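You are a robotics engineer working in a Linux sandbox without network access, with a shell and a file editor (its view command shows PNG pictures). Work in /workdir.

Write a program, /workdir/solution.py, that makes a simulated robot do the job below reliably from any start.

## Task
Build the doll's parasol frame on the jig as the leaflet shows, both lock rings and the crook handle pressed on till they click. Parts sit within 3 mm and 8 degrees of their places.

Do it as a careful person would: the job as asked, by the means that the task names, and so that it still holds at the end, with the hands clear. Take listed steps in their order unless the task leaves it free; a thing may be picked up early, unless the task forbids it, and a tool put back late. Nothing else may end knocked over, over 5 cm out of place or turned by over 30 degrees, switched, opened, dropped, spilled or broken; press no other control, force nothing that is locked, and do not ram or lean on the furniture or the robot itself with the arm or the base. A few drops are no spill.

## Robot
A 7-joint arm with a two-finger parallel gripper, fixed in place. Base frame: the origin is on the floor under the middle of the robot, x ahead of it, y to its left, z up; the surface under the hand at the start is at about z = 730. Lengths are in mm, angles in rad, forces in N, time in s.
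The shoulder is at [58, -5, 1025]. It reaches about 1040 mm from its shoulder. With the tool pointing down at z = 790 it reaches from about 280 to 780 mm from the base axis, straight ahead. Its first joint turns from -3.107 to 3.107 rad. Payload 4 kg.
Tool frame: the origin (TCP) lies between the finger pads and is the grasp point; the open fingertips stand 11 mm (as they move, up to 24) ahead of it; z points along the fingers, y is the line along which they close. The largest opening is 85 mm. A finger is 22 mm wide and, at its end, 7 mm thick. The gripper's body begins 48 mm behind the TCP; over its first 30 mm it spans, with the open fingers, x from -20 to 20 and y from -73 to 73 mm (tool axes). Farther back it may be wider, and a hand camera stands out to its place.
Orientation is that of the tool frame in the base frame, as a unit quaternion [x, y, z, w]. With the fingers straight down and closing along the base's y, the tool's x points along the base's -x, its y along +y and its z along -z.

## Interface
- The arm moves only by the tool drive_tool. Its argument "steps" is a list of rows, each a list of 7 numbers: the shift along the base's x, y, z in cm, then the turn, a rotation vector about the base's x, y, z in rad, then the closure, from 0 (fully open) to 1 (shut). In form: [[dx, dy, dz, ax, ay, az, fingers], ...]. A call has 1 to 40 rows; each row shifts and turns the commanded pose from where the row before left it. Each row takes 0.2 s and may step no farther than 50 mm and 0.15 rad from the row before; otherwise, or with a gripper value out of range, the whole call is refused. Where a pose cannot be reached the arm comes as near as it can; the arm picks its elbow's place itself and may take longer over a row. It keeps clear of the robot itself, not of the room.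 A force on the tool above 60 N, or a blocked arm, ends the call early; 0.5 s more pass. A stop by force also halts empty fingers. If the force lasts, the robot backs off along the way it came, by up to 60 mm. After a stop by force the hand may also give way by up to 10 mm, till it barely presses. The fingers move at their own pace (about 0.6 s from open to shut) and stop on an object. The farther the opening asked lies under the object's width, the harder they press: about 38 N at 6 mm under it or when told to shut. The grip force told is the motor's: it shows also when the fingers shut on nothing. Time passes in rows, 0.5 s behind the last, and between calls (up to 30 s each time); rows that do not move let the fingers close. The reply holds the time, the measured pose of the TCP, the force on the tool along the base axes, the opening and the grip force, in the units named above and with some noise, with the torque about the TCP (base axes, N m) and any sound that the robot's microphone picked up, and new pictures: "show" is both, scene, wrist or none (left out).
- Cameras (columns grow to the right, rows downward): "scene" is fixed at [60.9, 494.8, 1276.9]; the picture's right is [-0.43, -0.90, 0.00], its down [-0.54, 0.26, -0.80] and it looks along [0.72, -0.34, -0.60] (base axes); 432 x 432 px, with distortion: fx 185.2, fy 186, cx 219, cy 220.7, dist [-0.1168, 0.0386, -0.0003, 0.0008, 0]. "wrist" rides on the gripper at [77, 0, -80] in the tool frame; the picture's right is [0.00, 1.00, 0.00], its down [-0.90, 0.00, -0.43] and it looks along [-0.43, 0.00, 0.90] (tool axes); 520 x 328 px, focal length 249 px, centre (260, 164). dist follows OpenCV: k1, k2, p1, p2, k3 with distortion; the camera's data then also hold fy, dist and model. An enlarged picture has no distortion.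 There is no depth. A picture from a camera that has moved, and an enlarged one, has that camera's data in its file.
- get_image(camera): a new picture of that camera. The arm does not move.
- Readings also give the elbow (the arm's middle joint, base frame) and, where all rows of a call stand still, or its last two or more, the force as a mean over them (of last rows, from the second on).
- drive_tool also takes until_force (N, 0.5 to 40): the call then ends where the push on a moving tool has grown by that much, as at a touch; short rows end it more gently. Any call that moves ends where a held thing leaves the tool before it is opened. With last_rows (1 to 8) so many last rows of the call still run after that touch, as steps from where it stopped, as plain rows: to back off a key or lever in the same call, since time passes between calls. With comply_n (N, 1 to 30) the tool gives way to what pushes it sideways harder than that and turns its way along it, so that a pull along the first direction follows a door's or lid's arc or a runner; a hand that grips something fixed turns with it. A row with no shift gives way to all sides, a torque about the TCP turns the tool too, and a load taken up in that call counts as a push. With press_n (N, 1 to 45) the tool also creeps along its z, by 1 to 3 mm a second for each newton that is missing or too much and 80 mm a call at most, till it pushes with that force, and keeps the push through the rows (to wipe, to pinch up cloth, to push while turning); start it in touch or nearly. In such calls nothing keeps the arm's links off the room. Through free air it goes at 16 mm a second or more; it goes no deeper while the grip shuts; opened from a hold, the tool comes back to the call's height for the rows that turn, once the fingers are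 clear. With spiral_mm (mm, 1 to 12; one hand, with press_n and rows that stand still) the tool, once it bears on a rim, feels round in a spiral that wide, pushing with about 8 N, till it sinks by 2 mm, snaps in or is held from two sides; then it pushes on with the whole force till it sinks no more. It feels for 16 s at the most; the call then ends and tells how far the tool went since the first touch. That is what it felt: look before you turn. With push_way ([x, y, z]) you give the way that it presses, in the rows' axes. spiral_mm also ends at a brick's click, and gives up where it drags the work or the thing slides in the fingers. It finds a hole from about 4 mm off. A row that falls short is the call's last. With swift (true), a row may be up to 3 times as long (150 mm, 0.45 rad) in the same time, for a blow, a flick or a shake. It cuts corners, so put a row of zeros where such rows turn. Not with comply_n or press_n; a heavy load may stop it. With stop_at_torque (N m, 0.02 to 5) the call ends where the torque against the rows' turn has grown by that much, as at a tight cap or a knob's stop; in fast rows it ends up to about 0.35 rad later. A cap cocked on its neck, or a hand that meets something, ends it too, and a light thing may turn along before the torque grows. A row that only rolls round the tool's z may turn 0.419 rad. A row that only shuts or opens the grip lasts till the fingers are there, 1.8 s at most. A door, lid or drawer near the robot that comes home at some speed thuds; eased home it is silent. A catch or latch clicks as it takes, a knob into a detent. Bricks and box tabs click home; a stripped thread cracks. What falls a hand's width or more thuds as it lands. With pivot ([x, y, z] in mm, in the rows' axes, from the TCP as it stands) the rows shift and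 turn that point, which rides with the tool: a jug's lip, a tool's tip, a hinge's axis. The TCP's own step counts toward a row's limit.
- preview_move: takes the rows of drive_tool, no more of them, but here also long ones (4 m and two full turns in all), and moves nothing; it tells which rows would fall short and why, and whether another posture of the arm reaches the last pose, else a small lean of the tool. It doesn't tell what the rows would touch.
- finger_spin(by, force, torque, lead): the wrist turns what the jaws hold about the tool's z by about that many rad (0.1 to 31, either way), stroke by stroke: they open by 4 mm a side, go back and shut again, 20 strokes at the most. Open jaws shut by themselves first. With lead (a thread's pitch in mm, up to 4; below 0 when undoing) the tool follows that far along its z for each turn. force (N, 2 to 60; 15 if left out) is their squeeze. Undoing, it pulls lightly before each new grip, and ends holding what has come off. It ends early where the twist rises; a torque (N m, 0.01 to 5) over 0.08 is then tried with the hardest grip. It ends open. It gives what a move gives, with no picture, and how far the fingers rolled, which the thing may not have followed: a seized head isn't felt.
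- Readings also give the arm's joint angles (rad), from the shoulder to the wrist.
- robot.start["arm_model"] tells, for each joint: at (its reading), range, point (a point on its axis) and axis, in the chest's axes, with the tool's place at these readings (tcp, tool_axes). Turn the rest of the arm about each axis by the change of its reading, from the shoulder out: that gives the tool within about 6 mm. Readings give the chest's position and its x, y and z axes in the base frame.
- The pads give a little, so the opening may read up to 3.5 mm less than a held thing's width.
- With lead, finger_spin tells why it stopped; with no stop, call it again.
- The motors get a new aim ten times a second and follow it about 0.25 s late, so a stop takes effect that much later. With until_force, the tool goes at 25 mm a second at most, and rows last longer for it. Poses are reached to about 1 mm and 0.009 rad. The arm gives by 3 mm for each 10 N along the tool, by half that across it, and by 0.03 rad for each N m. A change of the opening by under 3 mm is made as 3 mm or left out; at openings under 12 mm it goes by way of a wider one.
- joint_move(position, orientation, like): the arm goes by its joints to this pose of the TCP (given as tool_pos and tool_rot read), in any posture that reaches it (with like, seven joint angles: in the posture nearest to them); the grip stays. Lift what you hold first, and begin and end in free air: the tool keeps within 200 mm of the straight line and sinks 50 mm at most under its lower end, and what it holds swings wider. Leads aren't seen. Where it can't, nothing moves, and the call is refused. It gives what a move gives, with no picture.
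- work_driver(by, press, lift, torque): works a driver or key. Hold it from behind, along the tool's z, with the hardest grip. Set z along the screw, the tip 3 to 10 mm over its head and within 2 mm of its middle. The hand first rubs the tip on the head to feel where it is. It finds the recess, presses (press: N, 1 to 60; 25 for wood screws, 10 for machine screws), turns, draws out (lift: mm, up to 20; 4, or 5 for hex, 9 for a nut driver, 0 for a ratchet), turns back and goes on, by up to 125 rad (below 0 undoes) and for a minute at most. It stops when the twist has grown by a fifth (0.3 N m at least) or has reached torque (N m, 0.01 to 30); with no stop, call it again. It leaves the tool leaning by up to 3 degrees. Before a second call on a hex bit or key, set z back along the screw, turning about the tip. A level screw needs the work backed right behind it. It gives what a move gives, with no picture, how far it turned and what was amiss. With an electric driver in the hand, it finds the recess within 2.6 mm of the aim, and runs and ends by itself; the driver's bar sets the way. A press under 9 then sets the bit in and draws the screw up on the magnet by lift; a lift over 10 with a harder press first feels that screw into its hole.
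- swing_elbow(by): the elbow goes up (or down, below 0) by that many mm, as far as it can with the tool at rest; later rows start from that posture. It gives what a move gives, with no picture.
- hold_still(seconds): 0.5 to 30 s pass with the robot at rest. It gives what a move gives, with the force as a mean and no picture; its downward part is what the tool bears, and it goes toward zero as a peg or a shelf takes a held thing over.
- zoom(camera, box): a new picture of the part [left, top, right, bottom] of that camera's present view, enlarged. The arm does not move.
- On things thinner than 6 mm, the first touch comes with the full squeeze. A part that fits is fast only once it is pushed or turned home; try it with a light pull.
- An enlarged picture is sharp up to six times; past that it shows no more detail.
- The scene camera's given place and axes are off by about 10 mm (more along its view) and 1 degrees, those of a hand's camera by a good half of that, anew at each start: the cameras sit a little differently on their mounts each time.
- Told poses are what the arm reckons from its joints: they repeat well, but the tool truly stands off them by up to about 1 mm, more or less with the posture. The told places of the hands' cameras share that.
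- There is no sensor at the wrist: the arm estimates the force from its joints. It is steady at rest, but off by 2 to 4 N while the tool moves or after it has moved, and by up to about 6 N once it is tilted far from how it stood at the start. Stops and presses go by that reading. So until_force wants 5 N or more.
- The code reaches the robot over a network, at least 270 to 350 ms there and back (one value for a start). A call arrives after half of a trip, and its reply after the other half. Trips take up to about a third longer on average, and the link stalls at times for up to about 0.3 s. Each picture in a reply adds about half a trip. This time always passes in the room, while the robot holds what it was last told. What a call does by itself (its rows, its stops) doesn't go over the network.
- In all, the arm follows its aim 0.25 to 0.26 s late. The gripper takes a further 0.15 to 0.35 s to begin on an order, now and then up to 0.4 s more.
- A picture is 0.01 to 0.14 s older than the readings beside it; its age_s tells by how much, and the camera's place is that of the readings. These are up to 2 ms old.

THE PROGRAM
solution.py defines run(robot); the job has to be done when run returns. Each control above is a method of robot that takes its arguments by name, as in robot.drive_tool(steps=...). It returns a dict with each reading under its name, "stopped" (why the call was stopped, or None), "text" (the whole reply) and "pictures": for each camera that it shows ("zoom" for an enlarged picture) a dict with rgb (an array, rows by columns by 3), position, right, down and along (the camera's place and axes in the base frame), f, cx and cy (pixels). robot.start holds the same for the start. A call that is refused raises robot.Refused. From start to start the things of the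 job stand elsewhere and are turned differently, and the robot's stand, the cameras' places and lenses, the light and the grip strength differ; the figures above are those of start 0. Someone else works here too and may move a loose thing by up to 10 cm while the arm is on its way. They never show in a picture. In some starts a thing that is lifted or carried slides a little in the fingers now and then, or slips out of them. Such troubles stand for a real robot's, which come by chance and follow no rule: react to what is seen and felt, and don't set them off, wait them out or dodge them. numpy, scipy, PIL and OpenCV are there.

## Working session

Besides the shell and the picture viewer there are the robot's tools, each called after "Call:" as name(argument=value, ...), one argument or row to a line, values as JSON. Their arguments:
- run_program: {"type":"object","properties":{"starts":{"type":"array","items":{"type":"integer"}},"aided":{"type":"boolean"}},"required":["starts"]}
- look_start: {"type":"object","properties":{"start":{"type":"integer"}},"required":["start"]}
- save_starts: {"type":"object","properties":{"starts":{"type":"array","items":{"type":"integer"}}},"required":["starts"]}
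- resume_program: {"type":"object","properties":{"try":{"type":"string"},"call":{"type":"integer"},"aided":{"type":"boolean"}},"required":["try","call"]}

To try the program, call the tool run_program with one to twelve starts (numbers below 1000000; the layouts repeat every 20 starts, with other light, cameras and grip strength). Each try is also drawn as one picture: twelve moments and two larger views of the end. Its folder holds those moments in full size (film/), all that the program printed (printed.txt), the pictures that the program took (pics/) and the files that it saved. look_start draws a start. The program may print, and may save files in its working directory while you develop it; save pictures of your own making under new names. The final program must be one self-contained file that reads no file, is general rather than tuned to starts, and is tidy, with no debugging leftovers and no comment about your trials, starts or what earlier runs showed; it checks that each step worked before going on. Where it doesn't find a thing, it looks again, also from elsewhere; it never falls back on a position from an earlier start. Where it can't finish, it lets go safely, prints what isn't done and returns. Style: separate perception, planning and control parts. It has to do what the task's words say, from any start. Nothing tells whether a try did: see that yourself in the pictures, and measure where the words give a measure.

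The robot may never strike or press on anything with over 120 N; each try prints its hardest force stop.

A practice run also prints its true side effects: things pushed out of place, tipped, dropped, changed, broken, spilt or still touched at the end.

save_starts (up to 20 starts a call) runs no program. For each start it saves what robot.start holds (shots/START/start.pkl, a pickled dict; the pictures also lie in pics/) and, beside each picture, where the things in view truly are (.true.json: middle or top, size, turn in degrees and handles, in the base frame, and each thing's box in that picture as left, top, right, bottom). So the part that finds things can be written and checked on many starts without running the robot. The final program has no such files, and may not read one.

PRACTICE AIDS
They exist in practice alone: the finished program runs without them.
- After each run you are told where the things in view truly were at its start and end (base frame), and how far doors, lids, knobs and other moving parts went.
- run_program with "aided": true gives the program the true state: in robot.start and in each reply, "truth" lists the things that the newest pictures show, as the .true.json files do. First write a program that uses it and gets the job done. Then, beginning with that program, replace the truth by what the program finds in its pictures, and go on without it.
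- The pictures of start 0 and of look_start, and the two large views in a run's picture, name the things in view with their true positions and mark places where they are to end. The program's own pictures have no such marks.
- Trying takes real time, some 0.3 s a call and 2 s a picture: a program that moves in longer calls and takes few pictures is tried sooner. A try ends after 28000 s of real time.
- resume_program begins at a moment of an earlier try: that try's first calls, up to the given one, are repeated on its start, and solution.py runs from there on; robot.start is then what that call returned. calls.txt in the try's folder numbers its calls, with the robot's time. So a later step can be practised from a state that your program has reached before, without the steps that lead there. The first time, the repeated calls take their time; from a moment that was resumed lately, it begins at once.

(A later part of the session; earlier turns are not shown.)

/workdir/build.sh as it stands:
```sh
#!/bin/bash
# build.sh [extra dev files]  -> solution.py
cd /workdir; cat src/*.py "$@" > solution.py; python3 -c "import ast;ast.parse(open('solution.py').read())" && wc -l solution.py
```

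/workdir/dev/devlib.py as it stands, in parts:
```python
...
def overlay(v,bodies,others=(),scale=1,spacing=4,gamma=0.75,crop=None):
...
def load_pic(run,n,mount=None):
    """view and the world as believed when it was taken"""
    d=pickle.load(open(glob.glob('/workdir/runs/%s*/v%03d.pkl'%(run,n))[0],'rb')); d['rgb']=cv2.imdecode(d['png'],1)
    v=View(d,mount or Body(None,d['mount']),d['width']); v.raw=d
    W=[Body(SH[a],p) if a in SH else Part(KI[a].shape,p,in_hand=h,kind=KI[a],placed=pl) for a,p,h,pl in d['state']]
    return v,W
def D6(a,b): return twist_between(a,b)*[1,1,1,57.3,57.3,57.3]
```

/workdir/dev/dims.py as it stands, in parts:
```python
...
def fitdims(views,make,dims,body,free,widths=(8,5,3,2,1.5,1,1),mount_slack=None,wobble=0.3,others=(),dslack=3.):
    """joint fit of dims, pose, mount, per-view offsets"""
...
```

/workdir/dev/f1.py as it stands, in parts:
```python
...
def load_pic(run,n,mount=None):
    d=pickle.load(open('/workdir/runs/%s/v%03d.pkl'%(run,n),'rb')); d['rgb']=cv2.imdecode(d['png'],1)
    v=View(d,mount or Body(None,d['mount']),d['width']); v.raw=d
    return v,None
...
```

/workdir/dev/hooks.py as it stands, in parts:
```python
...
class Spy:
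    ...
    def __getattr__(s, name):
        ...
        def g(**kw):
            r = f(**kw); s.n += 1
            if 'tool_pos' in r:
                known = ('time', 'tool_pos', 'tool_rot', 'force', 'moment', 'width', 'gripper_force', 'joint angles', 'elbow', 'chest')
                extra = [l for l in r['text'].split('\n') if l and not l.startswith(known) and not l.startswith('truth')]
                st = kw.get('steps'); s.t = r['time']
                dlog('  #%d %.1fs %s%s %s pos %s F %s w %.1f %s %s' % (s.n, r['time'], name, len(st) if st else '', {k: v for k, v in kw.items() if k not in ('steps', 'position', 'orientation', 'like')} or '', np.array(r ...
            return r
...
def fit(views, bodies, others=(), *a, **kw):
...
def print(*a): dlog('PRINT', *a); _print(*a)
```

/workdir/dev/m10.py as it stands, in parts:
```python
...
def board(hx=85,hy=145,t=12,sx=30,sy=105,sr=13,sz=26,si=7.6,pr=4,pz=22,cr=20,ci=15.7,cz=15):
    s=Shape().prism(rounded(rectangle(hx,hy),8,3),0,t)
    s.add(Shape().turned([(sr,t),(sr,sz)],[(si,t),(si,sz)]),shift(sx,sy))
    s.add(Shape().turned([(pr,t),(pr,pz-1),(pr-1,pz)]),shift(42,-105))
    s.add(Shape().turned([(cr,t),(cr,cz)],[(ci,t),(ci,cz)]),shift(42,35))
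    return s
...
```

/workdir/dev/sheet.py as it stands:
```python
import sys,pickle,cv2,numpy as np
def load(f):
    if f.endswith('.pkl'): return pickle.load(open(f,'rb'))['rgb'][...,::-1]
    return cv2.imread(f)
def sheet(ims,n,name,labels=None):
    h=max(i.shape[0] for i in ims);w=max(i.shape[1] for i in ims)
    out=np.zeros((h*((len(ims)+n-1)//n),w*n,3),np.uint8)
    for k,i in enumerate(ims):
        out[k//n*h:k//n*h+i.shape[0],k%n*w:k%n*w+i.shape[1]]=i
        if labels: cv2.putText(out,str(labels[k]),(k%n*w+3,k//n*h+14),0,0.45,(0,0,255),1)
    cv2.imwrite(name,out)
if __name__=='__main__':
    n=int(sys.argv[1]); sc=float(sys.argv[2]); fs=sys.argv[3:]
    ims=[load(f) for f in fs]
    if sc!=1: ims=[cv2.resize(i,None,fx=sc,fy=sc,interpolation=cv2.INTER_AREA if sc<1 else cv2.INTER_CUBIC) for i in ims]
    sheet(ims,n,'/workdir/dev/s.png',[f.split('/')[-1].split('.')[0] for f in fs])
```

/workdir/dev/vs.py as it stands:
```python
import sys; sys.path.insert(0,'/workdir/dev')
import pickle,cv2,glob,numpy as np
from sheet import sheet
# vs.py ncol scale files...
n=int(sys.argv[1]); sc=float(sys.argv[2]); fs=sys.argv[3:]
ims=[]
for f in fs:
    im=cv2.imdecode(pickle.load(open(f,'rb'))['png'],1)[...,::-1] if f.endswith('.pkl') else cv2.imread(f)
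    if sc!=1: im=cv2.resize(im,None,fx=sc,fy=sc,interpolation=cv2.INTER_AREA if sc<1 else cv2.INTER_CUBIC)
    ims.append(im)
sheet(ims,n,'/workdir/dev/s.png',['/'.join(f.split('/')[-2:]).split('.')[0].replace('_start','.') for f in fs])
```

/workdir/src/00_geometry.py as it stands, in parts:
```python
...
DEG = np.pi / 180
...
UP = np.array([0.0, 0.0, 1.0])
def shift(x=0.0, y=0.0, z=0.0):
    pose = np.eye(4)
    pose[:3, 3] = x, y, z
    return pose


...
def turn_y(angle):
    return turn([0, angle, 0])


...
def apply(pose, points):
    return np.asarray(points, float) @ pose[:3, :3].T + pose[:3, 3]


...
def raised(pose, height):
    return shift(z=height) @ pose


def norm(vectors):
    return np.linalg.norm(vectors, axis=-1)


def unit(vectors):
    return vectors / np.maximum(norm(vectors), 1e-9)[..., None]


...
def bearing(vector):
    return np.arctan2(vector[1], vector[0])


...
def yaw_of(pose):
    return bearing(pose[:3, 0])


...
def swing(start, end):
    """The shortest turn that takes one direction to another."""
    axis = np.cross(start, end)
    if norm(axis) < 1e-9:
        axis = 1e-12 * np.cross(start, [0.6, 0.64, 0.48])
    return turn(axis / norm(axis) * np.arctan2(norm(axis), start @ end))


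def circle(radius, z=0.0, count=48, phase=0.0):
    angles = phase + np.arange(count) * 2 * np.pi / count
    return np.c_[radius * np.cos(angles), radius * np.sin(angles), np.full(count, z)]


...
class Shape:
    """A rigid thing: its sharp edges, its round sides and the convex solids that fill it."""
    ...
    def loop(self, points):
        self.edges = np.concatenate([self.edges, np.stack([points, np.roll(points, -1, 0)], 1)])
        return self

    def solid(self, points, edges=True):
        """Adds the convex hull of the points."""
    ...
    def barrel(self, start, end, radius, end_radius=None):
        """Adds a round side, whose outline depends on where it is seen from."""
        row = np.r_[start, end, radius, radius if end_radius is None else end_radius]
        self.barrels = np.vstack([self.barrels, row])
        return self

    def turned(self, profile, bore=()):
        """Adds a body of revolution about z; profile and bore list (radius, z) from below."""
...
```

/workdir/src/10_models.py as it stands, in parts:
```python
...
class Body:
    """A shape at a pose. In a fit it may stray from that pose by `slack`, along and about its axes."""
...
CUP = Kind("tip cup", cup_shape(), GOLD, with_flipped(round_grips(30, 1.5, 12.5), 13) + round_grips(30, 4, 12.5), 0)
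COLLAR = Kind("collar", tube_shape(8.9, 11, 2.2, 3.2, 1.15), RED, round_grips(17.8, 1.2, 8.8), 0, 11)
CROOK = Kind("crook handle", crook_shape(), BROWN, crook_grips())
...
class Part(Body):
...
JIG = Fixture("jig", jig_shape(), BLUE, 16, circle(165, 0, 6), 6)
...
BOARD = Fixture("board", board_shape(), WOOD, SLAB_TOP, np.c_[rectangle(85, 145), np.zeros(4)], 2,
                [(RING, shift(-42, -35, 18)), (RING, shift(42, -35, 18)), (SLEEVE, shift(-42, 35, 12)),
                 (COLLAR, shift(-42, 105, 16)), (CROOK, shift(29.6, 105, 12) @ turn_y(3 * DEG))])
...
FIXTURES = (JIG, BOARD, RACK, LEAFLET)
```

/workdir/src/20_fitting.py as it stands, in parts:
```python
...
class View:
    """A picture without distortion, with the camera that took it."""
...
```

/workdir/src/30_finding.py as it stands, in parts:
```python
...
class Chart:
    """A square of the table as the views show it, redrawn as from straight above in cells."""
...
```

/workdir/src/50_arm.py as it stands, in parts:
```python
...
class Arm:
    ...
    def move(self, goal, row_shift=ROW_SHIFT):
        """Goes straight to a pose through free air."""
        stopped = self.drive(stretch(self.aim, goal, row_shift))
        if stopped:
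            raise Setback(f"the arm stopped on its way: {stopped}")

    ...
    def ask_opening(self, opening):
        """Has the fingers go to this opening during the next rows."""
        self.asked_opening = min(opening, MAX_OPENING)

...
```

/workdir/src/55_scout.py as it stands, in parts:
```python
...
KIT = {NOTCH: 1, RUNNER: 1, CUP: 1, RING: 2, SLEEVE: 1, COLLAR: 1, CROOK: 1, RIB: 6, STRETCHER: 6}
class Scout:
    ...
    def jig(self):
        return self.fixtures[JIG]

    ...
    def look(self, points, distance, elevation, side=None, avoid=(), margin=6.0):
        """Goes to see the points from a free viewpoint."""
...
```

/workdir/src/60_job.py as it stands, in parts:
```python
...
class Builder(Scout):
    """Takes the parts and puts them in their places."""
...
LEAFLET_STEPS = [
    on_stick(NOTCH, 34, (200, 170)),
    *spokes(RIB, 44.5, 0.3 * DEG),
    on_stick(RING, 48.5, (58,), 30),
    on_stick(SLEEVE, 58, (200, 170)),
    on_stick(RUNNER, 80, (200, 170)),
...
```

View /workdir/start0/pics/000_scene.png

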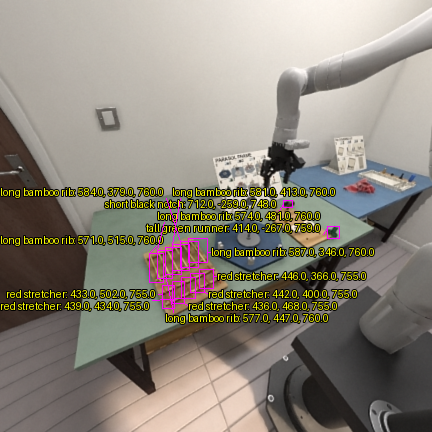

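```bash
cd /workdir && grep -n "=====" runs/015_start4/log.txt | tail -4; sed -n '/========== 17/,$p' runs/015_start4/log.txt | cut -c1-220; ls runs/015_start4 | tail -30; tail -5 runs/015_start4/printed.txt
```

```text
497:>> build ========== 16 lock ring
523:>> build ========== 17 tip cup
549:>> build ========== 18 collar
575:>> build ========== 19 crook handle
>> build ========== 17 tip cup
>> take tip cup at [575.62  49.58 735.91] tilt 4 w 30 lean 0 cost 0.7 waycost 0.3
  #282 686.6s drive_tool32  pos [579.4  48.9 794.5] F [ 1.1 -0.4 -0.3] w 41.6  joints allow a turn about the tool's z of: [4.538, -3.142]
  pic70 #283 zoom 5.1 view-aim [ 0.15  0.01 -0.18] view-pose [-1.08 -0.23  0.52] q [-0.23  0.92 -0.6   1.46  0.55  1.01  0.27]
fit96 take tipcup score 0.50 d [-0.48 -0.18 -0.53 -0.81 -0.46  0.  ] spread [0.09 0.03 0.13 0.19 0.17 0.  ]
  #284 688.5s drive_tool2  pos [578.7  48.5 794.9] F [ 0.7 -0.2  0.1] w 41.6  joints allow a turn about the tool's z of: [4.538, -3.142]
  #285 691.1s drive_tool9 {'until_force': 8} pos [577.8  49.6 756.7] F [0.4 0.1 1.3] w 41.6  joints allow a turn about the tool's z of: [4.538, -3.142]
  #286 693.0s drive_tool1  pos [577.7  49.6 756.7] F [0.5 0.1 1.3] w 30.0  mean force: [0.44, 0.07, 1.32] | joints allow a turn about the tool's z of: [4.538, -3.142]
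  #287 695.1s drive_tool6  pos [578.3  49.1 795.8] F [ 0.1  0.  -1.2] w 30.0  joints allow a turn about the tool's z of: [4.538, -3.142]
>> put 
  #288 700.4s drive_tool20  pos [305.9 405.2 965.1] F [ 0.1  0.1 -1.1] w 30.0  joints allow a turn about the tool's z of: [5.411, -2.618]
  pic71 #289 zoom 4.3 view-aim [0.59 0.26 0.4 ] view-pose [-0.85 -0.05  0.17] q [ 0.42  0.7  -1.08  1.51  0.63  1.32  0.8 ]
fit97 sight best tipcup(held) score 0.55 ev 5.9 d [-1.38 -0.12 -1.29 -1.01  0.83  0.  ] mid [-1.38  0.12 29.16] tilt 179 | 0.55/5.9/179 0.55/5.9/179 0.22/-0.7/171 0.55/5.9/179 0.55/5.8/179
fit98 sight tipcup(held) score 0.52 d [-1.15 -0.08 -1.05 -0.12  0.42  0.  ] spread [0.09 0.03 0.1  0.16 0.13 0.  ]
fit99 sight tipcup(held) score 0.54 d [-0.23 -0.01 -0.24 -0.71  0.39  0.  ] spread [0.09 0.03 0.1  0.16 0.13 0.  ]
fit99 sight jig score 0.82 d [-0.11  0.07 -0.07  0.    0.    0.  ] spread [0.21 0.02 0.25 0.   0.   0.  ]
>> lower 
  #290 703.2s drive_tool2  pos [305.2 405.8 964.9] F [ 1. -1. -1.] w 30.0  joints allow a turn about the tool's z of: [5.411, -2.618]
  #291 707.5s drive_tool17 {'until_force': 8.0} pos [305.8 405.3 917.6] F [ 0.1 -3.6  1.6] w 30.0  joints allow a turn about the tool's z of: [5.411, -2.618]
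<< lower ended -1.5 []
  #292 708.7s drive_tool2  pos [305.8 405.4 918. ] F [ 0.4 -3.  -1. ] w 30.0  joints allow a turn about the tool's z of: [5.411, -2.618]
  #293 710.2s drive_tool1  pos [305.5 406.5 918.9] F [ 0.4  0.3 -0.6] w 42.0  mean force: [0.36, -1.03, -0.54] | joints allow a turn about the tool's z of: [5.411, -2.618]
  #294 712.1s drive_tool5  pos [305.7 406.1 957.3] F [-0.5  0.  -0.7] w 42.0  joints allow a turn about the tool's z of: [5.411, -2.618]
  pic72 #295 zoom 5.2 view-aim [0.47 0.01 0.46] view-pose [-0.85  0.25  0.26] q [ 0.42  0.71 -1.07  1.5   0.62  1.31  0.81]
fit100 check_place tipcup score 0.55 d [-0.78 -0.41 -1.49 -0.28  2.59 -0.  ] spread [0.08 0.04 0.13 0.21 0.17 0.  ]
<< build cpu 2.4
>> build ========== 18 collar
>> take collar at [547.28 303.91 751.5 ] tilt 0 w 18 lean 0 cost 0.8 waycost 0.2
  #296 717.6s drive_tool18  pos [548.2 304.4 809.8] F [-0.6  0.7 -1.1] w 30.0  joints allow a turn about the tool's z of: [4.712, -2.793]
  pic73 #297 zoom 6.6 view-aim [-0.01  0.2   0.01] view-pose [-0.93 -0.29 -0.  ] q [ 0.18  1.   -0.77  1.31  0.71  1.11  0.54]
fit101 take collar score 0.84 d [ 0.48  0.07  1.06 -0.03  0.26  0.  ] spread [0.1  0.03 0.15 0.2  0.2  0.  ]
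  #298 719.5s drive_tool2  pos [548.2 304.4 811.1] F [-0.4 -0.1 -0.3] w 30.0  joints allow a turn about the tool's z of: [4.712, -2.793]
  #299 722.2s drive_tool9 {'until_force': 8} pos [547.9 304.3 773.1] F [-0.6  0.7  0.2] w 30.0  joints allow a turn about the tool's z of: [4.712, -2.793]
  #300 723.7s drive_tool1  pos [548.  304.3 773.4] F [-0.2  0.1  0.5] w 17.6  mean force: [-0.29, 0.19, 0.53] | joints allow a turn about the tool's z of: [4.712, -2.793]
  #301 725.7s drive_tool6  pos [548.6 304.6 812.2] F [ 0.3 -0.6 -1.9] w 17.6  joints allow a turn about the tool's z of: [4.712, -2.793]
>> put 
  #302 729.6s drive_tool14  pos [305.8 404.4 970.2] F [ 0.   0.2 -0.1] w 17.6  joints allow a turn about the tool's z of: [5.411, -2.618]
  pic74 #303 zoom 4.8 view-aim [0.44 0.02 0.51] view-pose [-0.9   0.5   0.09] q [ 0.41  0.69 -1.09  1.5   0.63  1.32  0.8 ]
fit102 sight best collar(held) score 0.75 ev 8.5 d [ 0.01  0.02 -0.82 -0.19  0.14  0.  ] mid [ 0.01 -0.02 26.61] tilt 180 | 0.75/8.5/180 0.23/-0.4/164 0.75/8.5/180 0.32/1.2/163 0.75/8.5/180
fit103 sight collar(held) score 0.75 d [ 0.08  0.03 -0.74 -0.14  0.09  0.  ] spread [0.13 0.04 0.14 0.21 0.18 0.  ]
fit104 sight collar(held) score 0.75 d [-0.05 -0.01 -0.06 -0.06  0.03  0.  ] spread [0.13 0.04 0.14 0.21 0.18 0.  ]
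fit104 sight jig score 0.74 d [ 0.11  0.12 -0.23  0.    0.    0.  ] spread [0.15 0.02 0.22 0.   0.   0.  ]
>> lower 
  #304 732.1s drive_tool2  pos [305.9 404.9 970.2] F [ 0.9  0.7 -1.4] w 17.6  joints allow a turn about the tool's z of: [5.411, -2.618]
  #305 736.2s drive_tool16 {'until_force': 8.0} pos [305.4 405.  929.9] F [ 0.2 -1.4  5.2] w 17.6  joints allow a turn about the tool's z of: [5.411, -2.618]
<< lower ended 0.5 []
  #306 737.5s drive_tool2  pos [305.4 405.  929.9] F [ 0.5 -1.1  3.4] w 17.6  joints allow a turn about the tool's z of: [5.411, -2.618]
  #307 739.1s drive_tool1  pos [305.4 405.  929.9] F [ 0.6 -0.9  0.7] w 29.6  mean force: [0.56, -0.95, 1.34] | joints allow a turn about the tool's z of: [5.411, -2.618]
  #308 741.1s drive_tool5  pos [305.5 405.3 968.1] F [ 0.8 -0.8 -1.6] w 29.6  joints allow a turn about the tool's z of: [5.411, -2.618]
  pic75 #309 zoom 6.6 view-aim [-0.44  0.15  0.36] view-pose [-1.08 -0.13 -0.39] q [ 0.41  0.7  -1.09  1.49  0.63  1.33  0.79]
fit105 check_place collar score 0.79 d [ 0.69  0.09  1.83 -0.19  0.22  0.  ] spread [0.1  0.03 0.16 0.2  0.21 0.  ]
<< build cpu 1.6
>> build ========== 19 crook handle
>> take crook handle at [611.79 239.54 773.12] tilt 3 w 13 lean 0 cost -0.3 waycost 0.3
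  #310 744.8s drive_tool10  pos [604.3 247.4 836.9] F [-0.2  0.9  0.2] w 25.6  joints allow a turn about the tool's z of: [5.411, -1.745]
  pic76 #311 zoom 3.1 view-aim [ 0.08 -0.21 -0.15] view-pose [-1.3   0.77  0.34] q [ 0.    1.1  -0.99  1.15  0.83  1.31  1.46]
fit106 take crookhandle score 0.80 d [ 1.33 -0.66 -1.38 -0.25  0.74  0.07] spread [0.41 0.08 0.29 0.11 0.46 0.16]
  #312 746.6s drive_tool2  pos [605.1 246.9 836.1] F [0.2 0.8 0. ] w 25.6  joints allow a turn about the tool's z of: [5.411, -1.745]
  #313 749.3s drive_tool9 {'until_force': 8} pos [605.1 246.7 798.4] F [ 0.5 -0.5  0.1] w 25.6  joints allow a turn about the tool's z of: [5.585, -1.745]
  #314 750.8s drive_tool1  pos [605.  246.7 798.4] F [ 0.5 -0.6  0.2] w 13.2  mean force: [0.48, -0.53, 0.11] | joints allow a turn about the tool's z of: [5.585, -1.745]
  #315 752.9s drive_tool6  pos [605.6 247.1 836.7] F [-0.4 -0.1 -0.5] w 13.2  joints allow a turn about the tool's z of: [5.411, -1.745]
>> put 
  #316 756.2s drive_tool11  pos [ 307.9  401.7 1008.1] F [ 1.3 -0.7 -1.2] w 13.2  joints allow a turn about the tool's z of: [4.363, -2.618]
  pic77 #317 zoom 2.2 view-aim [ 0.21 -0.53  0.5 ] view-pose [-0.4  -0.17  0.08] q [ 0.41  0.65 -1.1   1.42  0.58  1.42  0.84]
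fit107 sight best crookhandle(held) score 0.78 ev 4.4 d [-4.57 -0.02  7.14  0.79 -0.08 -0.96] mid [ 8.57 -0.02 50.54] tilt 179 | 0.74/3.9/179 0.75/4.2/179 0.73/3.9/179 0.76/4.3/179 0.78/4.4/179
fit108 sight crookhandle(held) score 0.61 d [-1.39 -0.    0.38 -0.04  1.38 -1.16] spread [0.2  0.05 0.39 0.12 0.18 0.34]
fit109 sight crookhandle(held) score 0.74 d [ 0.04 -0.03 -0.1  -0.24  0.39 -0.9 ] spread [0.18 0.04 0.38 0.09 0.17 0.3 ]
fit109 sight jig score 0.77 d [ 0.22  0.15 -0.01  0.    0.    0.  ] spread [0.12 0.07 0.2  0.   0.   0.  ]
  #318 758.5s drive_tool2  pos [ 311.7  399.8 1001.5] F [ 0.6 -0.9  1. ] w 13.2  joints allow a turn about the tool's z of: [4.538, -2.618]
  pic78 #319 zoom 2.0 view-aim [-0.28  0.31  0.96] view-pose [-0.88  0.4   0.15] q [ 0.4   0.67 -1.1   1.43  0.6   1.42  0.87]
fit110 sight best crookhandle(held) score 0.77 ev 3.6 d [ 0.1  -0.02  0.16 -0.53 -1.13 -1.72] mid [ 8.42 -0.08 50.49] tilt 179 | 0.77/3.6/179 0.77/3.6/179 0.75/3.4/179 0.77/3.6/179 0.71/3.5/179
fit111 sight crookhandle(held) score 0.72 d [ 0.24  0.03 -0.23 -0.24 -0.94 -0.64] spread [0.19 0.05 0.39 0.11 0.19 0.33]
fit112 sight crookhandle(held) score 0.73 d [ 0.06 -0.01 -0.08 -0.05 -0.04 -0.2 ] spread [0.19 0.05 0.39 0.11 0.18 0.32]
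fit112 sight jig score 0.75 d [-0.17  0.18  0.03  0.    0.    0.  ] spread [0.12 0.08 0.2  0.   0.   0.  ]
>> lower 
  #320 760.7s drive_tool2  pos [ 312.5  399.1 1001.6] F [-0.3  0.3 -0.4] w 13.2  joints allow a turn about the tool's z of: [4.538, -2.618]
  #321 765.3s drive_tool18 {'until_force': 30} pos [313.6 397.8 963.2] F [ 1.5 -3.3  2.5] w 13.6 stopped in row 18: the force on the tool changed by as much as was asked; the commanded pose now lies on the row's line, as
<< lower ended -1.7 []
  #322 766.8s drive_tool3  pos [313.3 398.  963.5] F [ 5.2 -5.8  1.4] w 13.6  joints allow a turn about the tool's z of: [5.411, -2.618]
  #323 768.7s drive_tool1  pos [313.2 398.1 963.6] F [ 0.1 -1.1  0.9] w 25.2  mean force: [0.2, -1.26, 0.97] | joints allow a turn about the tool's z of: [5.411, -2.618]
  #324 770.5s drive_tool5  pos [ 309.6  400.8 1002.8] F [ 1.3 -0.1 -0.2] w 25.2  joints allow a turn about the tool's z of: [4.538, -2.618]
  pic79 #325 zoom 3.0 view-aim [-2.21  1.42 -0.05] view-pose [-0.55  0.12  0.04] q [ 0.39  0.67 -1.12  1.43  0.59  1.41  0.89]
fit113 check_place crookhandle score 0.63 d [-0.18  0.61 -2.09  1.21  1.89  5.78] spread [0.48 0.07 0.4  0.1  0.55 0.12]
<< build cpu 1.4
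  #326 772.6s drive_tool3  pos [ 309.3  400.9 1063. ] F [ 0.5 -0.5 -0.7] w 25.2  joints allow a turn about the tool's z of: [4.538, -2.443]
PRINT The frame is built.
v050.pkl
v051.pkl
v052.pkl
v053.pkl
v054.pkl
v055.pkl
v056.pkl
v057.pkl
v058.pkl
v059.pkl
v060.pkl
v061.pkl
v062.pkl
v063.pkl
v064.pkl
v065.pkl
v066.pkl
v067.pkl
v068.pkl
v069.pkl
v070.pkl
v071.pkl
v072.pkl
v073.pkl
v074.pkl
v075.pkl
v076.pkl
v077.pkl
v078.pkl
v079.pkl
Setback: there is no free route
Setback: there is no free route
Setback: there is no free route
Setback: there is no free route
The frame is built.
```

```bash
cd /workdir && python3 dev/vs.py 2 1.5 runs/015_start4/v076.pkl runs/015_start4/v077.pkl runs/015_start4/v078.pkl runs/015_start4/v079.pkl; ls runs/015_start4/film runs/015_start4/*.png; ls runs; python3 - <<'E'
import json,glob
for s in (4,10,0):
    for f in glob.glob('/workdir/shots/%d/pics/*.true.json'%s):
        for t in json.load(open(f)) if isinstance(json.load(open(f)),list) else json.load(open(f)).get('things',[]):
            if 'crook' in json.dumps(t) or 'cup' in json.dumps(t): print(s,f[-20:],t)
E
```

```text
runs/015_start4/film.png

runs/015_start4/film:
00_0s.png
01_34s.png
02_67s.png
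03_112s.png
04_156s.png
05_205s.png
06_255s.png
07_328s.png
08_416s.png
09_517s.png
10_644s.png
11_773s.png
002_start1
003_start0
004_start0
005_start10
006_start10
007_start10
008_start10
009_start19
010_start10
011_start10
012_start0
012_start1
012_start2
012_start3
012_start4
012_start5
012_start6
012_start7
012_start8
012_start9
013_start10
013_start11
013_start12
013_start13
013_start14
013_start15
013_start16
013_start17
013_start18
013_start19
014_start10
014_start4
015_start10
015_start4
4 /000_wrist.true.json {'name': 'gold tip cup', 'centre': [576.0, 49.0, 736.0], 'size': [30.0, 30.0, 13.0], 'yaw': 81.0, 'tilt': 0, 'foot_top_z': [730.0, 743.0], 'box': [147, 187, 164, 203]}
4 /000_scene.true.json {'name': 'gold tip cup', 'centre': [576.0, 49.0, 736.0], 'size': [30.0, 30.0, 13.0], 'yaw': 81.0, 'tilt': 0, 'foot_top_z': [730.0, 743.0], 'box': [313, 172, 321, 180]}
10 /000_wrist.true.json {'name': 'gold tip cup', 'centre': [730.0, -117.0, 736.0], 'size': [30.0, 30.0, 13.0], 'yaw': 156.0, 'tilt': 180, 'foot_top_z': [730.0, 743.0]}
10 /000_scene.true.json {'name': 'gold tip cup', 'centre': [730.0, -117.0, 736.0], 'size': [30.0, 30.0, 13.0], 'yaw': 156.0, 'tilt': 180, 'foot_top_z': [730.0, 743.0], 'box': [272, 177, 278, 183]}
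0 /000_wrist.true.json {'name': 'gold tip cup', 'centre': [734.0, -183.0, 736.0], 'size': [30.0, 30.0, 13.0], 'yaw': 130.0, 'tilt': 0, 'foot_top_z': [730.0, 743.0], 'box': [125, 210, 145, 227]}
0 /000_scene.true.json {'name': 'gold tip cup', 'centre': [734.0, -183.0, 736.0], 'size': [30.0, 30.0, 13.0], 'yaw': 130.0, 'tilt': 0, 'foot_top_z': [730.0, 743.0]}
```

View /workdir/dev/s.png

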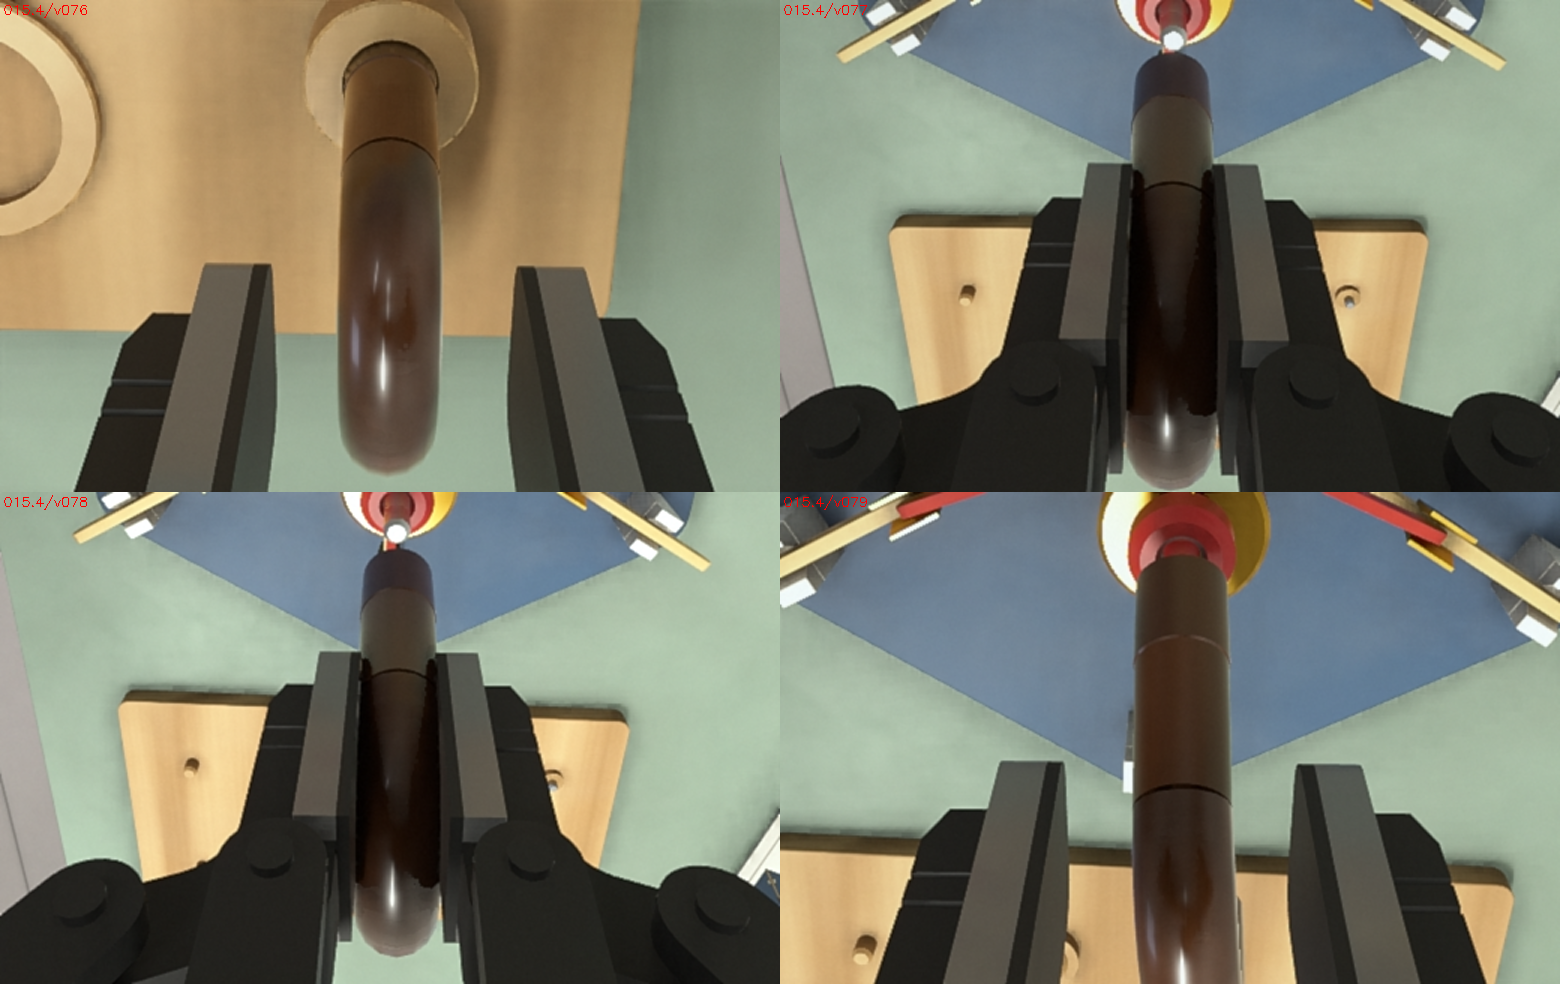

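```bash
cd /workdir && sed -n '305,330p' runs/015_start4/calls.txt | cut -c1-150; cat dev/c1.py; ls dev; grep -n "there is no free route" -B12 runs/015_start4/log.txt | cut -c1-200 | head -60
```

```text
305 736.2 s drive_tool
306 737.5 s drive_tool
307 739.1 s drive_tool
308 741.1 s drive_tool
309 741.5 s zoom
310 744.8 s drive_tool
311 745.2 s zoom
312 746.6 s drive_tool
313 749.3 s drive_tool
314 750.8 s drive_tool
315 752.9 s drive_tool
316 756.2 s drive_tool
317 756.5 s zoom
318 758.5 s drive_tool
319 758.8 s zoom
320 760.7 s drive_tool
321 765.3 s drive_tool
322 766.8 s drive_tool
323 768.7 s drive_tool
324 770.5 s drive_tool
325 770.9 s zoom
326 772.6 s drive_tool
from devlib import *
for n in (76,77,78,79):
    v,W=load_pic('015_start4',n); c=[p for p in W if getattr(p,'kind',None) is CROOK][0]
    P=v.pose_of(c); eye=apply(inverse(P),v.eye); print(n,'eye in part',eye,'in hand',c.in_hand, c.pose[:3,3])
    side=np.sign(eye[0])
    for z in (0,10,14,16,17,18,20,40): print('   z',z,v.project(apply(P,[side*6.5,0,z])),end='')
    print()
    g=v.rgb.astype(float).sum(2); col=int(v.project(apply(P,[0,0,20]))[0]); 
    prof=g[:,col-4:col+5].mean(1); d=np.abs(np.diff(prof)); print('   edges at',[(i+.5,int(d[i])) for i in range(1,230) if d[i]>12 and d[i]>=d[i-1] and d[i]>d[i+1]])
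base.py
c1.py
devlib.py
dims.py
e1.py
explore.py
f1.py
f2.py
f3.py
f4.py
hand.py
hooks.py
lg.sh
look.py
m1.py
m10.py
m11.py
m12.py
m13.py
m2.py
m3.py
m4.py
m5.py
m6.py
m7.py
m8.py
m9.py
mount10.pkl
overview.py
overview.txt
rods10.pkl
run10.py
s.png
s1.png
s2.png
scenes.png
sheet.py
survey0.py
t1.py
t2.py
t3.py
vs.py
wrists.png
235-fit45 check_place rib score 0.85 d [-0.14  0.46  0.87  0.32  0.17 -0.08] spread [0.46 0.09 0.87 0.42 0.65 0.06]
236-<< build cpu 1.9
237->> build ========== 7 lock ring
238->> take lock ring at [448.39 204.82 752.  ] tilt 0 w 50 lean 38 cost 2.1 waycost 0.5
239-  #136 328.3s drive_tool24  pos [450.2 209.3 811. ] F [-0.6  2.4  0.2] w 62.4  joints allow a turn about the tool's z of: [4.887, -2.967]
240-  pic40 #137 zoom 4.3 view-aim [ 0.87 -0.76  0.76] view-pose [-0.95  0.14  0.43] q [ 0.32  1.19 -1.    1.41  1.1   1.78  0.08]
241-fit46 take lockring score 0.79 d [-0.22  0.38  0.11  0.05 -0.17 -0.  ] spread [0.11 0.02 0.07 0.08 0.08 0.  ]
242-  #138 330.4s drive_tool2  pos [449.1 209.7 811.4] F [-0.1  1.1  0. ] w 62.4  joints allow a turn about the tool's z of: [4.887, -2.967]
243-  #139 333.0s drive_tool9 {'until_force': 8} pos [449.8 209.4 773.2] F [0.3 1.6 1.3] w 62.4  joints allow a turn about the tool's z of: [4.712, -2.967]
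244-  #140 335.2s drive_tool1  pos [449.7 209.4 773.2] F [0.3 1.6 1.3] w 50.0  mean force: [0.38, 1.59, 1.32] | joints allow a turn about the tool's z of: [4.712, -2.967]
245-  #141 337.3s drive_tool6  pos [449.5 209.8 812.2] F [ 1.7  0.4 -2. ] w 50.0  joints allow a turn about the tool's z of: [4.887, -2.967]
246->> put 
247:!! put: there is no free route
248:PRINT Setback: there is no free route
249->> recover 
250-  #142 341.0s drive_tool5  pos [449.2 209.5 841.9] F [ 1.6  1.6 -0.7] w 50.0  joints allow a turn about the tool's z of: [4.887, -2.967]
251->> put 
252:!! put: there is no free route
253:PRINT Setback: there is no free route
254->> recover 
255-  #143 344.9s drive_tool5  pos [449.1 209.4 871.5] F [ 1.9  1.4 -0.8] w 50.0  joints allow a turn about the tool's z of: [4.887, -2.967]
256->> put 
257:!! put: there is no free route
258:PRINT Setback: there is no free route
259->> recover 
260-  #144 348.5s drive_tool5  pos [449.7 209.8 901.5] F [ 0.7  0.7 -1.1] w 50.0  joints allow a turn about the tool's z of: [4.887, -2.967]
261->> put 
262:!! put: there is no free route
263:PRINT Setback: there is no free route
264->> recover 
265-  #145 352.5s drive_tool5  pos [449.1 209.6 932. ] F [ 0.5  2.  -1.1] w 50.0  joints allow a turn about the tool's z of: [4.887, -2.793]
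266->> put 
267:!! put: there is no free route
268:PRINT Setback: there is no free route
```

```bash
cd /workdir && cat > dev/resume.py <<'E'


# ---------------- dev resume ----------------
import glob
_SH={f.name:f for f in FIXTURES}
_KI={k.name.replace(' ',''):k for k in KIT}
def _load(run,n,mount=None):
    d=pickle.load(open('/workdir/runs/%s/v%03d.pkl'%(run,n),'rb')); d['rgb']=cv2.imdecode(d['png'],1); return d
def restore(robot,run,n,charts=8):
    d=_load(run,n)
    if 'wrist' not in robot.start.get('pictures',{}):
        robot.start.setdefault('pictures',{}).update(robot.get_image(camera='wrist')['pictures'])
    if 'tool_pos' not in robot.start or 'joint angles' not in robot.start:
        robot.start.update({k:v for k,v in robot.hold_still(seconds=0.5).items() if k!='pictures'})
    B=Builder(Arm(robot)); B.arm.mount.pose=d['mount']; B.arm.asked_opening=B.arm.opening
    for a,p,h,pl in d['state']:
        if a in _SH: B.fixtures[_SH[a]]=Body(_SH[a].shape,p)
        else: B.parts.append(Part(_KI[a].shape,p,in_hand=h,kind=_KI[a],placed=pl))
    B.chart=Chart([View(_load(run,k),B.arm.mount,85) for k in range(1,charts+1)],np.array([300.,200.]),850,5)
    for part in B.parts:
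        if part.placed:
            steps=[s for s in LEAFLET_STEPS if s.kind is part.kind]
            B.done[min(steps,key=lambda s:norm(apply(B.jig.pose@s.place,part.kind.middle)-part.middle))]=part
    return B
E
cat > dev/r1.py <<'E'
def run(robot):
    B=restore(robot,'015_start4',75)
    B.arm.move(raised(B.arm.aim,60)); B.arm.ask_opening(85)
    crook=[p for p in B.parts if p.kind is CROOK][0]
    y=yaw_of(crook.pose)
    for side,el,d in ((90,45,170),(-90,45,170),(50,50,170),(-130,50,170),(180,45,170)):
        try: B.look(apply(crook.pose,crook.shape.corners),d,el*DEG,y+side*DEG,margin=12)
        except Setback as e: print(e)
    for side,el,d in ((0,40,150),(90,50,150),(180,40,150),(-90,75,150)):
        try: B.look(apply(B.jig.pose,circle(16,180,6)),d,el*DEG,bearing(B.jig.pose[:3,3])+side*DEG,margin=14)
        except Setback as e: print(e)
E
./build.sh dev/hooks.py dev/resume.py dev/r1.py
```

```text
1957 solution.py
```

Call:
resume_program(
  try="015_start4",
  call=308,
  aided=true,
)

```text
start 4: the program ran to its end; ended at 794 s after 20 calls; force stops 0; side effects: none; picture: runs/016_start4/film.png
truly, at the start (base frame, mm): short black notch middle [379.0, 105.0, 751.0], turned -1.0 degrees; yellow stop sleeve middle [499.0, 254.0, 753.0], turned -45.0 degrees; tall green runner middle [453.0, 26.0, 759.0], turned 12.0 degrees; gold tip cup middle [576.0, 49.0, 736.0], turned 81.0 degrees; red collar middle [548.0, 303.0, 751.0], turned -45.0 degrees; long bamboo rib middle [46.0, 734.0, 760.0], turned 56.0 degrees; red stretcher middle [-31.0, 619.0, 755.0], turned 56.0 degrees; long bamboo rib middle [75.0, 715.0, 760.0], turned 56.0 degrees; red stretcher middle [-3.0, 600.0, 755.0], turned 56.0 degrees; long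 bamboo rib middle [103.0, 696.0, 760.0], turned 56.0 degrees; red stretcher middle [25.0, 581.0, 755.0], turned 56.0 degrees; long bamboo rib middle [131.0, 677.0, 760.0], turned 56.0 degrees; red stretcher middle [53.0, 562.0, 755.0], turned 56.0 degrees; long bamboo rib middle [159.0, 658.0, 760.0], turned 56.0 degrees; red stretcher middle [81.0, 543.0, 755.0], turned 56.0 degrees; long bamboo rib middle [187.0, 639.0, 760.0], turned 56.0 degrees
truly, at the end (base frame, mm): short black notch middle [305.0, 405.0, 776.0], turned 135.0 degrees; tall green runner middle [306.0, 404.0, 832.0], turned 135.0 degrees; gold tip cup middle [306.0, 405.0, 896.0], turned 169.0 degrees; red collar middle [306.0, 404.0, 908.0], turned 1.0 degrees; long bamboo rib middle [282.0, 319.0, 778.0], turned -105.0 degrees; red stretcher middle [292.0, 355.0, 801.0], turned -105.0 degrees; long bamboo rib middle [219.0, 382.0, 778.0], turned -165.0 degrees; red stretcher middle [256.0, 392.0, 801.0], turned -165.0 degrees; long bamboo rib middle [243.0, 467.0, 778.0], turned 135.0 degrees; red stretcher middle [269.0, 441.0, 801.0], turned 135.0 degrees; long bamboo rib middle [329.0, 491.0, 778.0], turned 75.0 degrees; red stretcher middle [319.0, 453.0, 801.0], turned 75.0 degrees; long bamboo rib middle [392.0, 428.0, 778.0], turned 15.0 degrees; red stretcher middle [355.0, 418.0, 801.0], turned 15.0 degrees; long bamboo rib middle [367.0, 342.0, 778.0], turned -45.0 degrees; red stretcher middle [341.0, 368.0, 801.0], turned -45.0 degrees
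```

```bash
cd /workdir && python3 dev/vs.py 3 1 runs/016_start4/v0*.pkl; cut -c1-200 runs/016_start4/log.txt | head -40
```

```text
  #1 743.3s drive_tool3  pos [ 305.4  405.3 1027.8] F [ 0.3  0.2 -0.3] w 29.6  joints allow a turn about the tool's z of: [4.363, -2.618]
  #2 747.4s drive_tool14  pos [604.3 231.3 865.1] F [0.6 0.  0. ] w 85.2  joints allow a turn about the tool's z of: [3.491, -3.142]
  pic1 #3 zoom 3.6 view-aim [-0.37 -0.29  0.44] view-pose [-1.11  0.53  0.35] q [ 0.28  1.11 -0.56  0.73  0.54  1.67  0.14]
  #4 753.9s drive_tool25  pos [602.3 230.  865.1] F [-0.4 -1.9 -0.9] w 85.2  joints allow a turn about the tool's z of: [6.283, -0.524]
  pic2 #5 zoom 3.1 view-aim [-0.88 -0.04  0.17] view-pose [-0.98  0.7  -0.18] q [-0.4   0.99 -1.18  1.8   1.33  0.63  2.58]
  #6 761.7s drive_tool31  pos [593.4 239.1 865.6] F [ 0.7 -0.6  0.2] w 85.2  joints allow a turn about the tool's z of: [2.793, -4.014]
  pic3 #7 zoom 3.5 view-aim [-0.37 -0.49  1.77] view-pose [-1.38  0.35 -0.13] q [ 0.21  0.99 -0.46  0.95  0.3   1.44 -0.57]
  #8 768.7s drive_tool27  pos [608.5 238.6 864.9] F [-0.1 -0.4  0.9] w 85.2  joints allow a turn about the tool's z of: [6.283, -1.047]
  pic4 #9 zoom 2.9 view-aim [ 1.4   0.47 -0.3 ] view-pose [-0.54  0.52  0.33] q [-0.1   0.84 -0.93  1.72  1.29  0.76  1.96]
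  #10 772.2s drive_tool10  pos [603.  249.2 864.3] F [-0.1 -0.1  0.6] w 85.2  joints allow a turn about the tool's z of: [5.411, -2.094]
  pic5 #11 zoom 2.4 view-aim [ 0.43 -0.09 -0.43] view-pose [-0.37 -0.16  0.02] q [ 0.37  0.92 -0.64  1.36  1.11  1.28  1.03]
  #12 776.1s drive_tool12  pos [298.6 392.9 985.9] F [ 0.8  0.2 -1. ] w 85.2  joints allow a turn about the tool's z of: [3.665, -3.665]
  pic6 #13 zoom 3.9 view-aim [0.28 0.65 0.45] view-pose [-1.13  0.06  0.33] q [ 0.74  0.76 -0.62  1.12  0.33  1.74 -0.25]
  #14 780.3s drive_tool14  pos [312.9 401.2 987.4] F [0.2 1.4 0.7] w 85.2  joints allow a turn about the tool's z of: [4.887, -2.443]
  pic7 #15 zoom 4.0 view-aim [0.64 0.18 0.71] view-pose [-1.   -0.06  0.07] q [ 0.78  0.66 -0.89  1.47  0.87  1.55  0.83]
  #16 784.3s drive_tool12  pos [300.6 401.1 987.4] F [-0.4 -0.1  1.1] w 85.2  joints allow a turn about the tool's z of: [5.061, -1.396]
  pic8 #17 zoom 4.5 view-aim [-0.72  0.53  0.5 ] view-pose [-0.82  0.37  0.06] q [ 0.15  0.45 -1.36  2.12  1.31  0.79  1.63]
  #18 793.3s drive_tool37  pos [290.5 418.7 983.6] F [-0.1 -1.1 -0.4] w 85.2  joints allow a turn about the tool's z of: [1.571, -5.76]
  pic9 #19 zoom 3.7 view-aim [ 0.42 -0.86 -0.23] view-pose [-0.52  0.22  0.39] q [ 0.7   0.44 -0.28  1.56 -0.18  1.11 -1.66]
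```

View /workdir/dev/s.png

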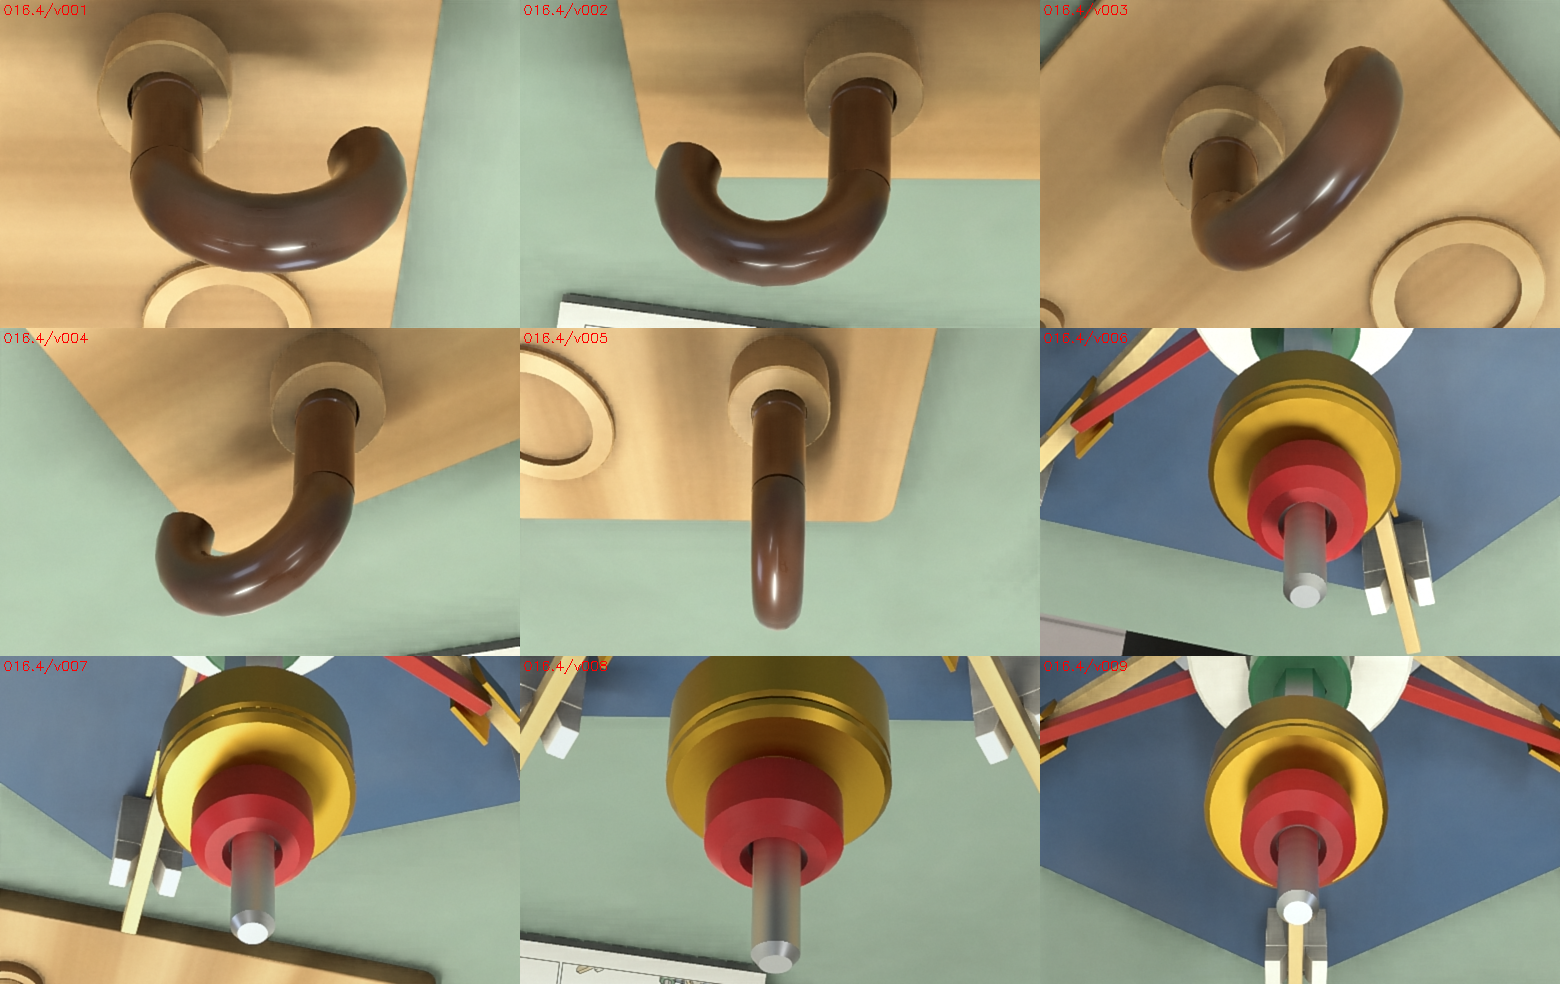

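```bash
cd /workdir/dev && cat > m14.py <<'E'
from dims import *
M=Body(None,load_pic('016_start4',1)[0].mount.pose)
VW=[load_pic('016_start4',n,M) for n in range(1,10)]
V=[v for v,_ in VW]; W=VW[0][1]
crook=[p for p in W if getattr(p,'kind',None) is CROOK][0]; board=[b for b in W if b.shape is BOARD.shape][0]; jig=[b for b in W if b.shape is JIG.shape][0]
board.slack=(2,2,0.5,0,0,0.01); fit(V[:5],[board],[crook],4,wobble=0.4); print('board',board.score,board.pose[:3,3])
def mk(r=6.5,j0=16,j=40,R=18.1,t=6.4,end=3.43,zc=40.1,xc=18.1):
    c=Shape().turned([(r,0),(r,j0),(r,j)])
    spine=[np.array([xc-R*np.cos(a),0,zc+R*np.sin(a)]) for a in np.linspace(0,end,15)]
    for s,e in zip(spine,spine[1:]):
        ring=apply(swing(UP,unit(e-s)),circle(6.1,0,8)); c.barrel(s,e,t).solid(np.vstack([s+ring,e+ring]),False)
    return c.loop(spine[-1]+apply(turn_y(end),circle(t)))
d=dict(r=6.5,j0=16,j=40,R=18.1,t=6.4,end=3.43,zc=40.1,xc=18.1)
crook.slack=(2,2,2,.05,.05,.05)
fitdims(V[:5],mk,d,crook,['r','j0','R','t','end','zc','xc'],others=[board],widths=(5,3,2,1.5,1,1))
print('in board',D6(board.pose,crook.pose))
ims=[overlay(v,[crook,board]) for v in V[:5]]
def cup(r=15,c0=.5,g=10,gd=.5,gw=.5,h=13,c=1.):
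    s=Shape().turned([(r-c0,0),(r,c0),(r,g-gw),(r-gd,g),(r,g+gw),(r,h-c),(r-c,h)],[(12.45,0),(12.45,10)])
    return s.solid(np.vstack([circle(14,z,12) for z in (10,12.5)]),False)
cp=[p for p in W if getattr(p,'kind',None) is CUP][0]; col=[p for p in W if getattr(p,'kind',None) is COLLAR][0]
jig.slack=(1,1,1,0,0,0.01); fit(V[5:],[jig],[p for p in W if p is not jig],4,wobble=0.4); print('jig',jig.score)
col.slack=(1,1,2,.02,.02,0); fit(V[5:],[col],[cp,jig],6,wobble=0.4); print('collar',col.score,D6(jig.pose,col.pose))
d=dict(r=15,c0=.5,g=10,gd=.5,gw=.5,h=13,c=1.)
cp.slack=(1,1,0.01,.02,.02,0); cp.pose=jig.pose@shift(z=160)
fitdims(V[5:],cup,d,cp,['r','c0','g','gd','gw','h','c'],others=[col,jig],widths=(3,2,1.5,1,1),dslack=1)
print(D6(jig.pose,cp.pose))
ims+=[overlay(v,[cp,col,jig]) for v in V[5:]]
sheet(ims,3,'s.png')
E
python3 m14.py
```

```text
board 0.6249617628083618 [502.83 199.52 729.36]
score 0.77 pos [598.06 252.99 742.73] rot [  1.58   3.65 -44.75] r=6.42(0.01) j0=16.13(0.06) R=17.92(0.03) t=6.28(0.01) end=3.14(0.03) zc=39.83(0.06) xc=18.03(0.03)
in board [ 29.88 105.05  13.36   0.07   3.88   0.04]
jig 0.7749793631961922
collar 0.7849878125956848 [  0.25  -0.01 173.94  -0.16   0.2  180.01]
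score 0.88 pos [304.72 405.25 890.09] rot [ -0.03  -0.01 -44.95] r=15.02(0.02) c0=0.02(0.02) g=9.69(0.04) gd=0.41(0.11) gw=0.76(0.02) h=12.48(0.04) c=1.00(0.01)
[ -0.22   0.51 160.    -0.02  -0.01  -0.  ]
```

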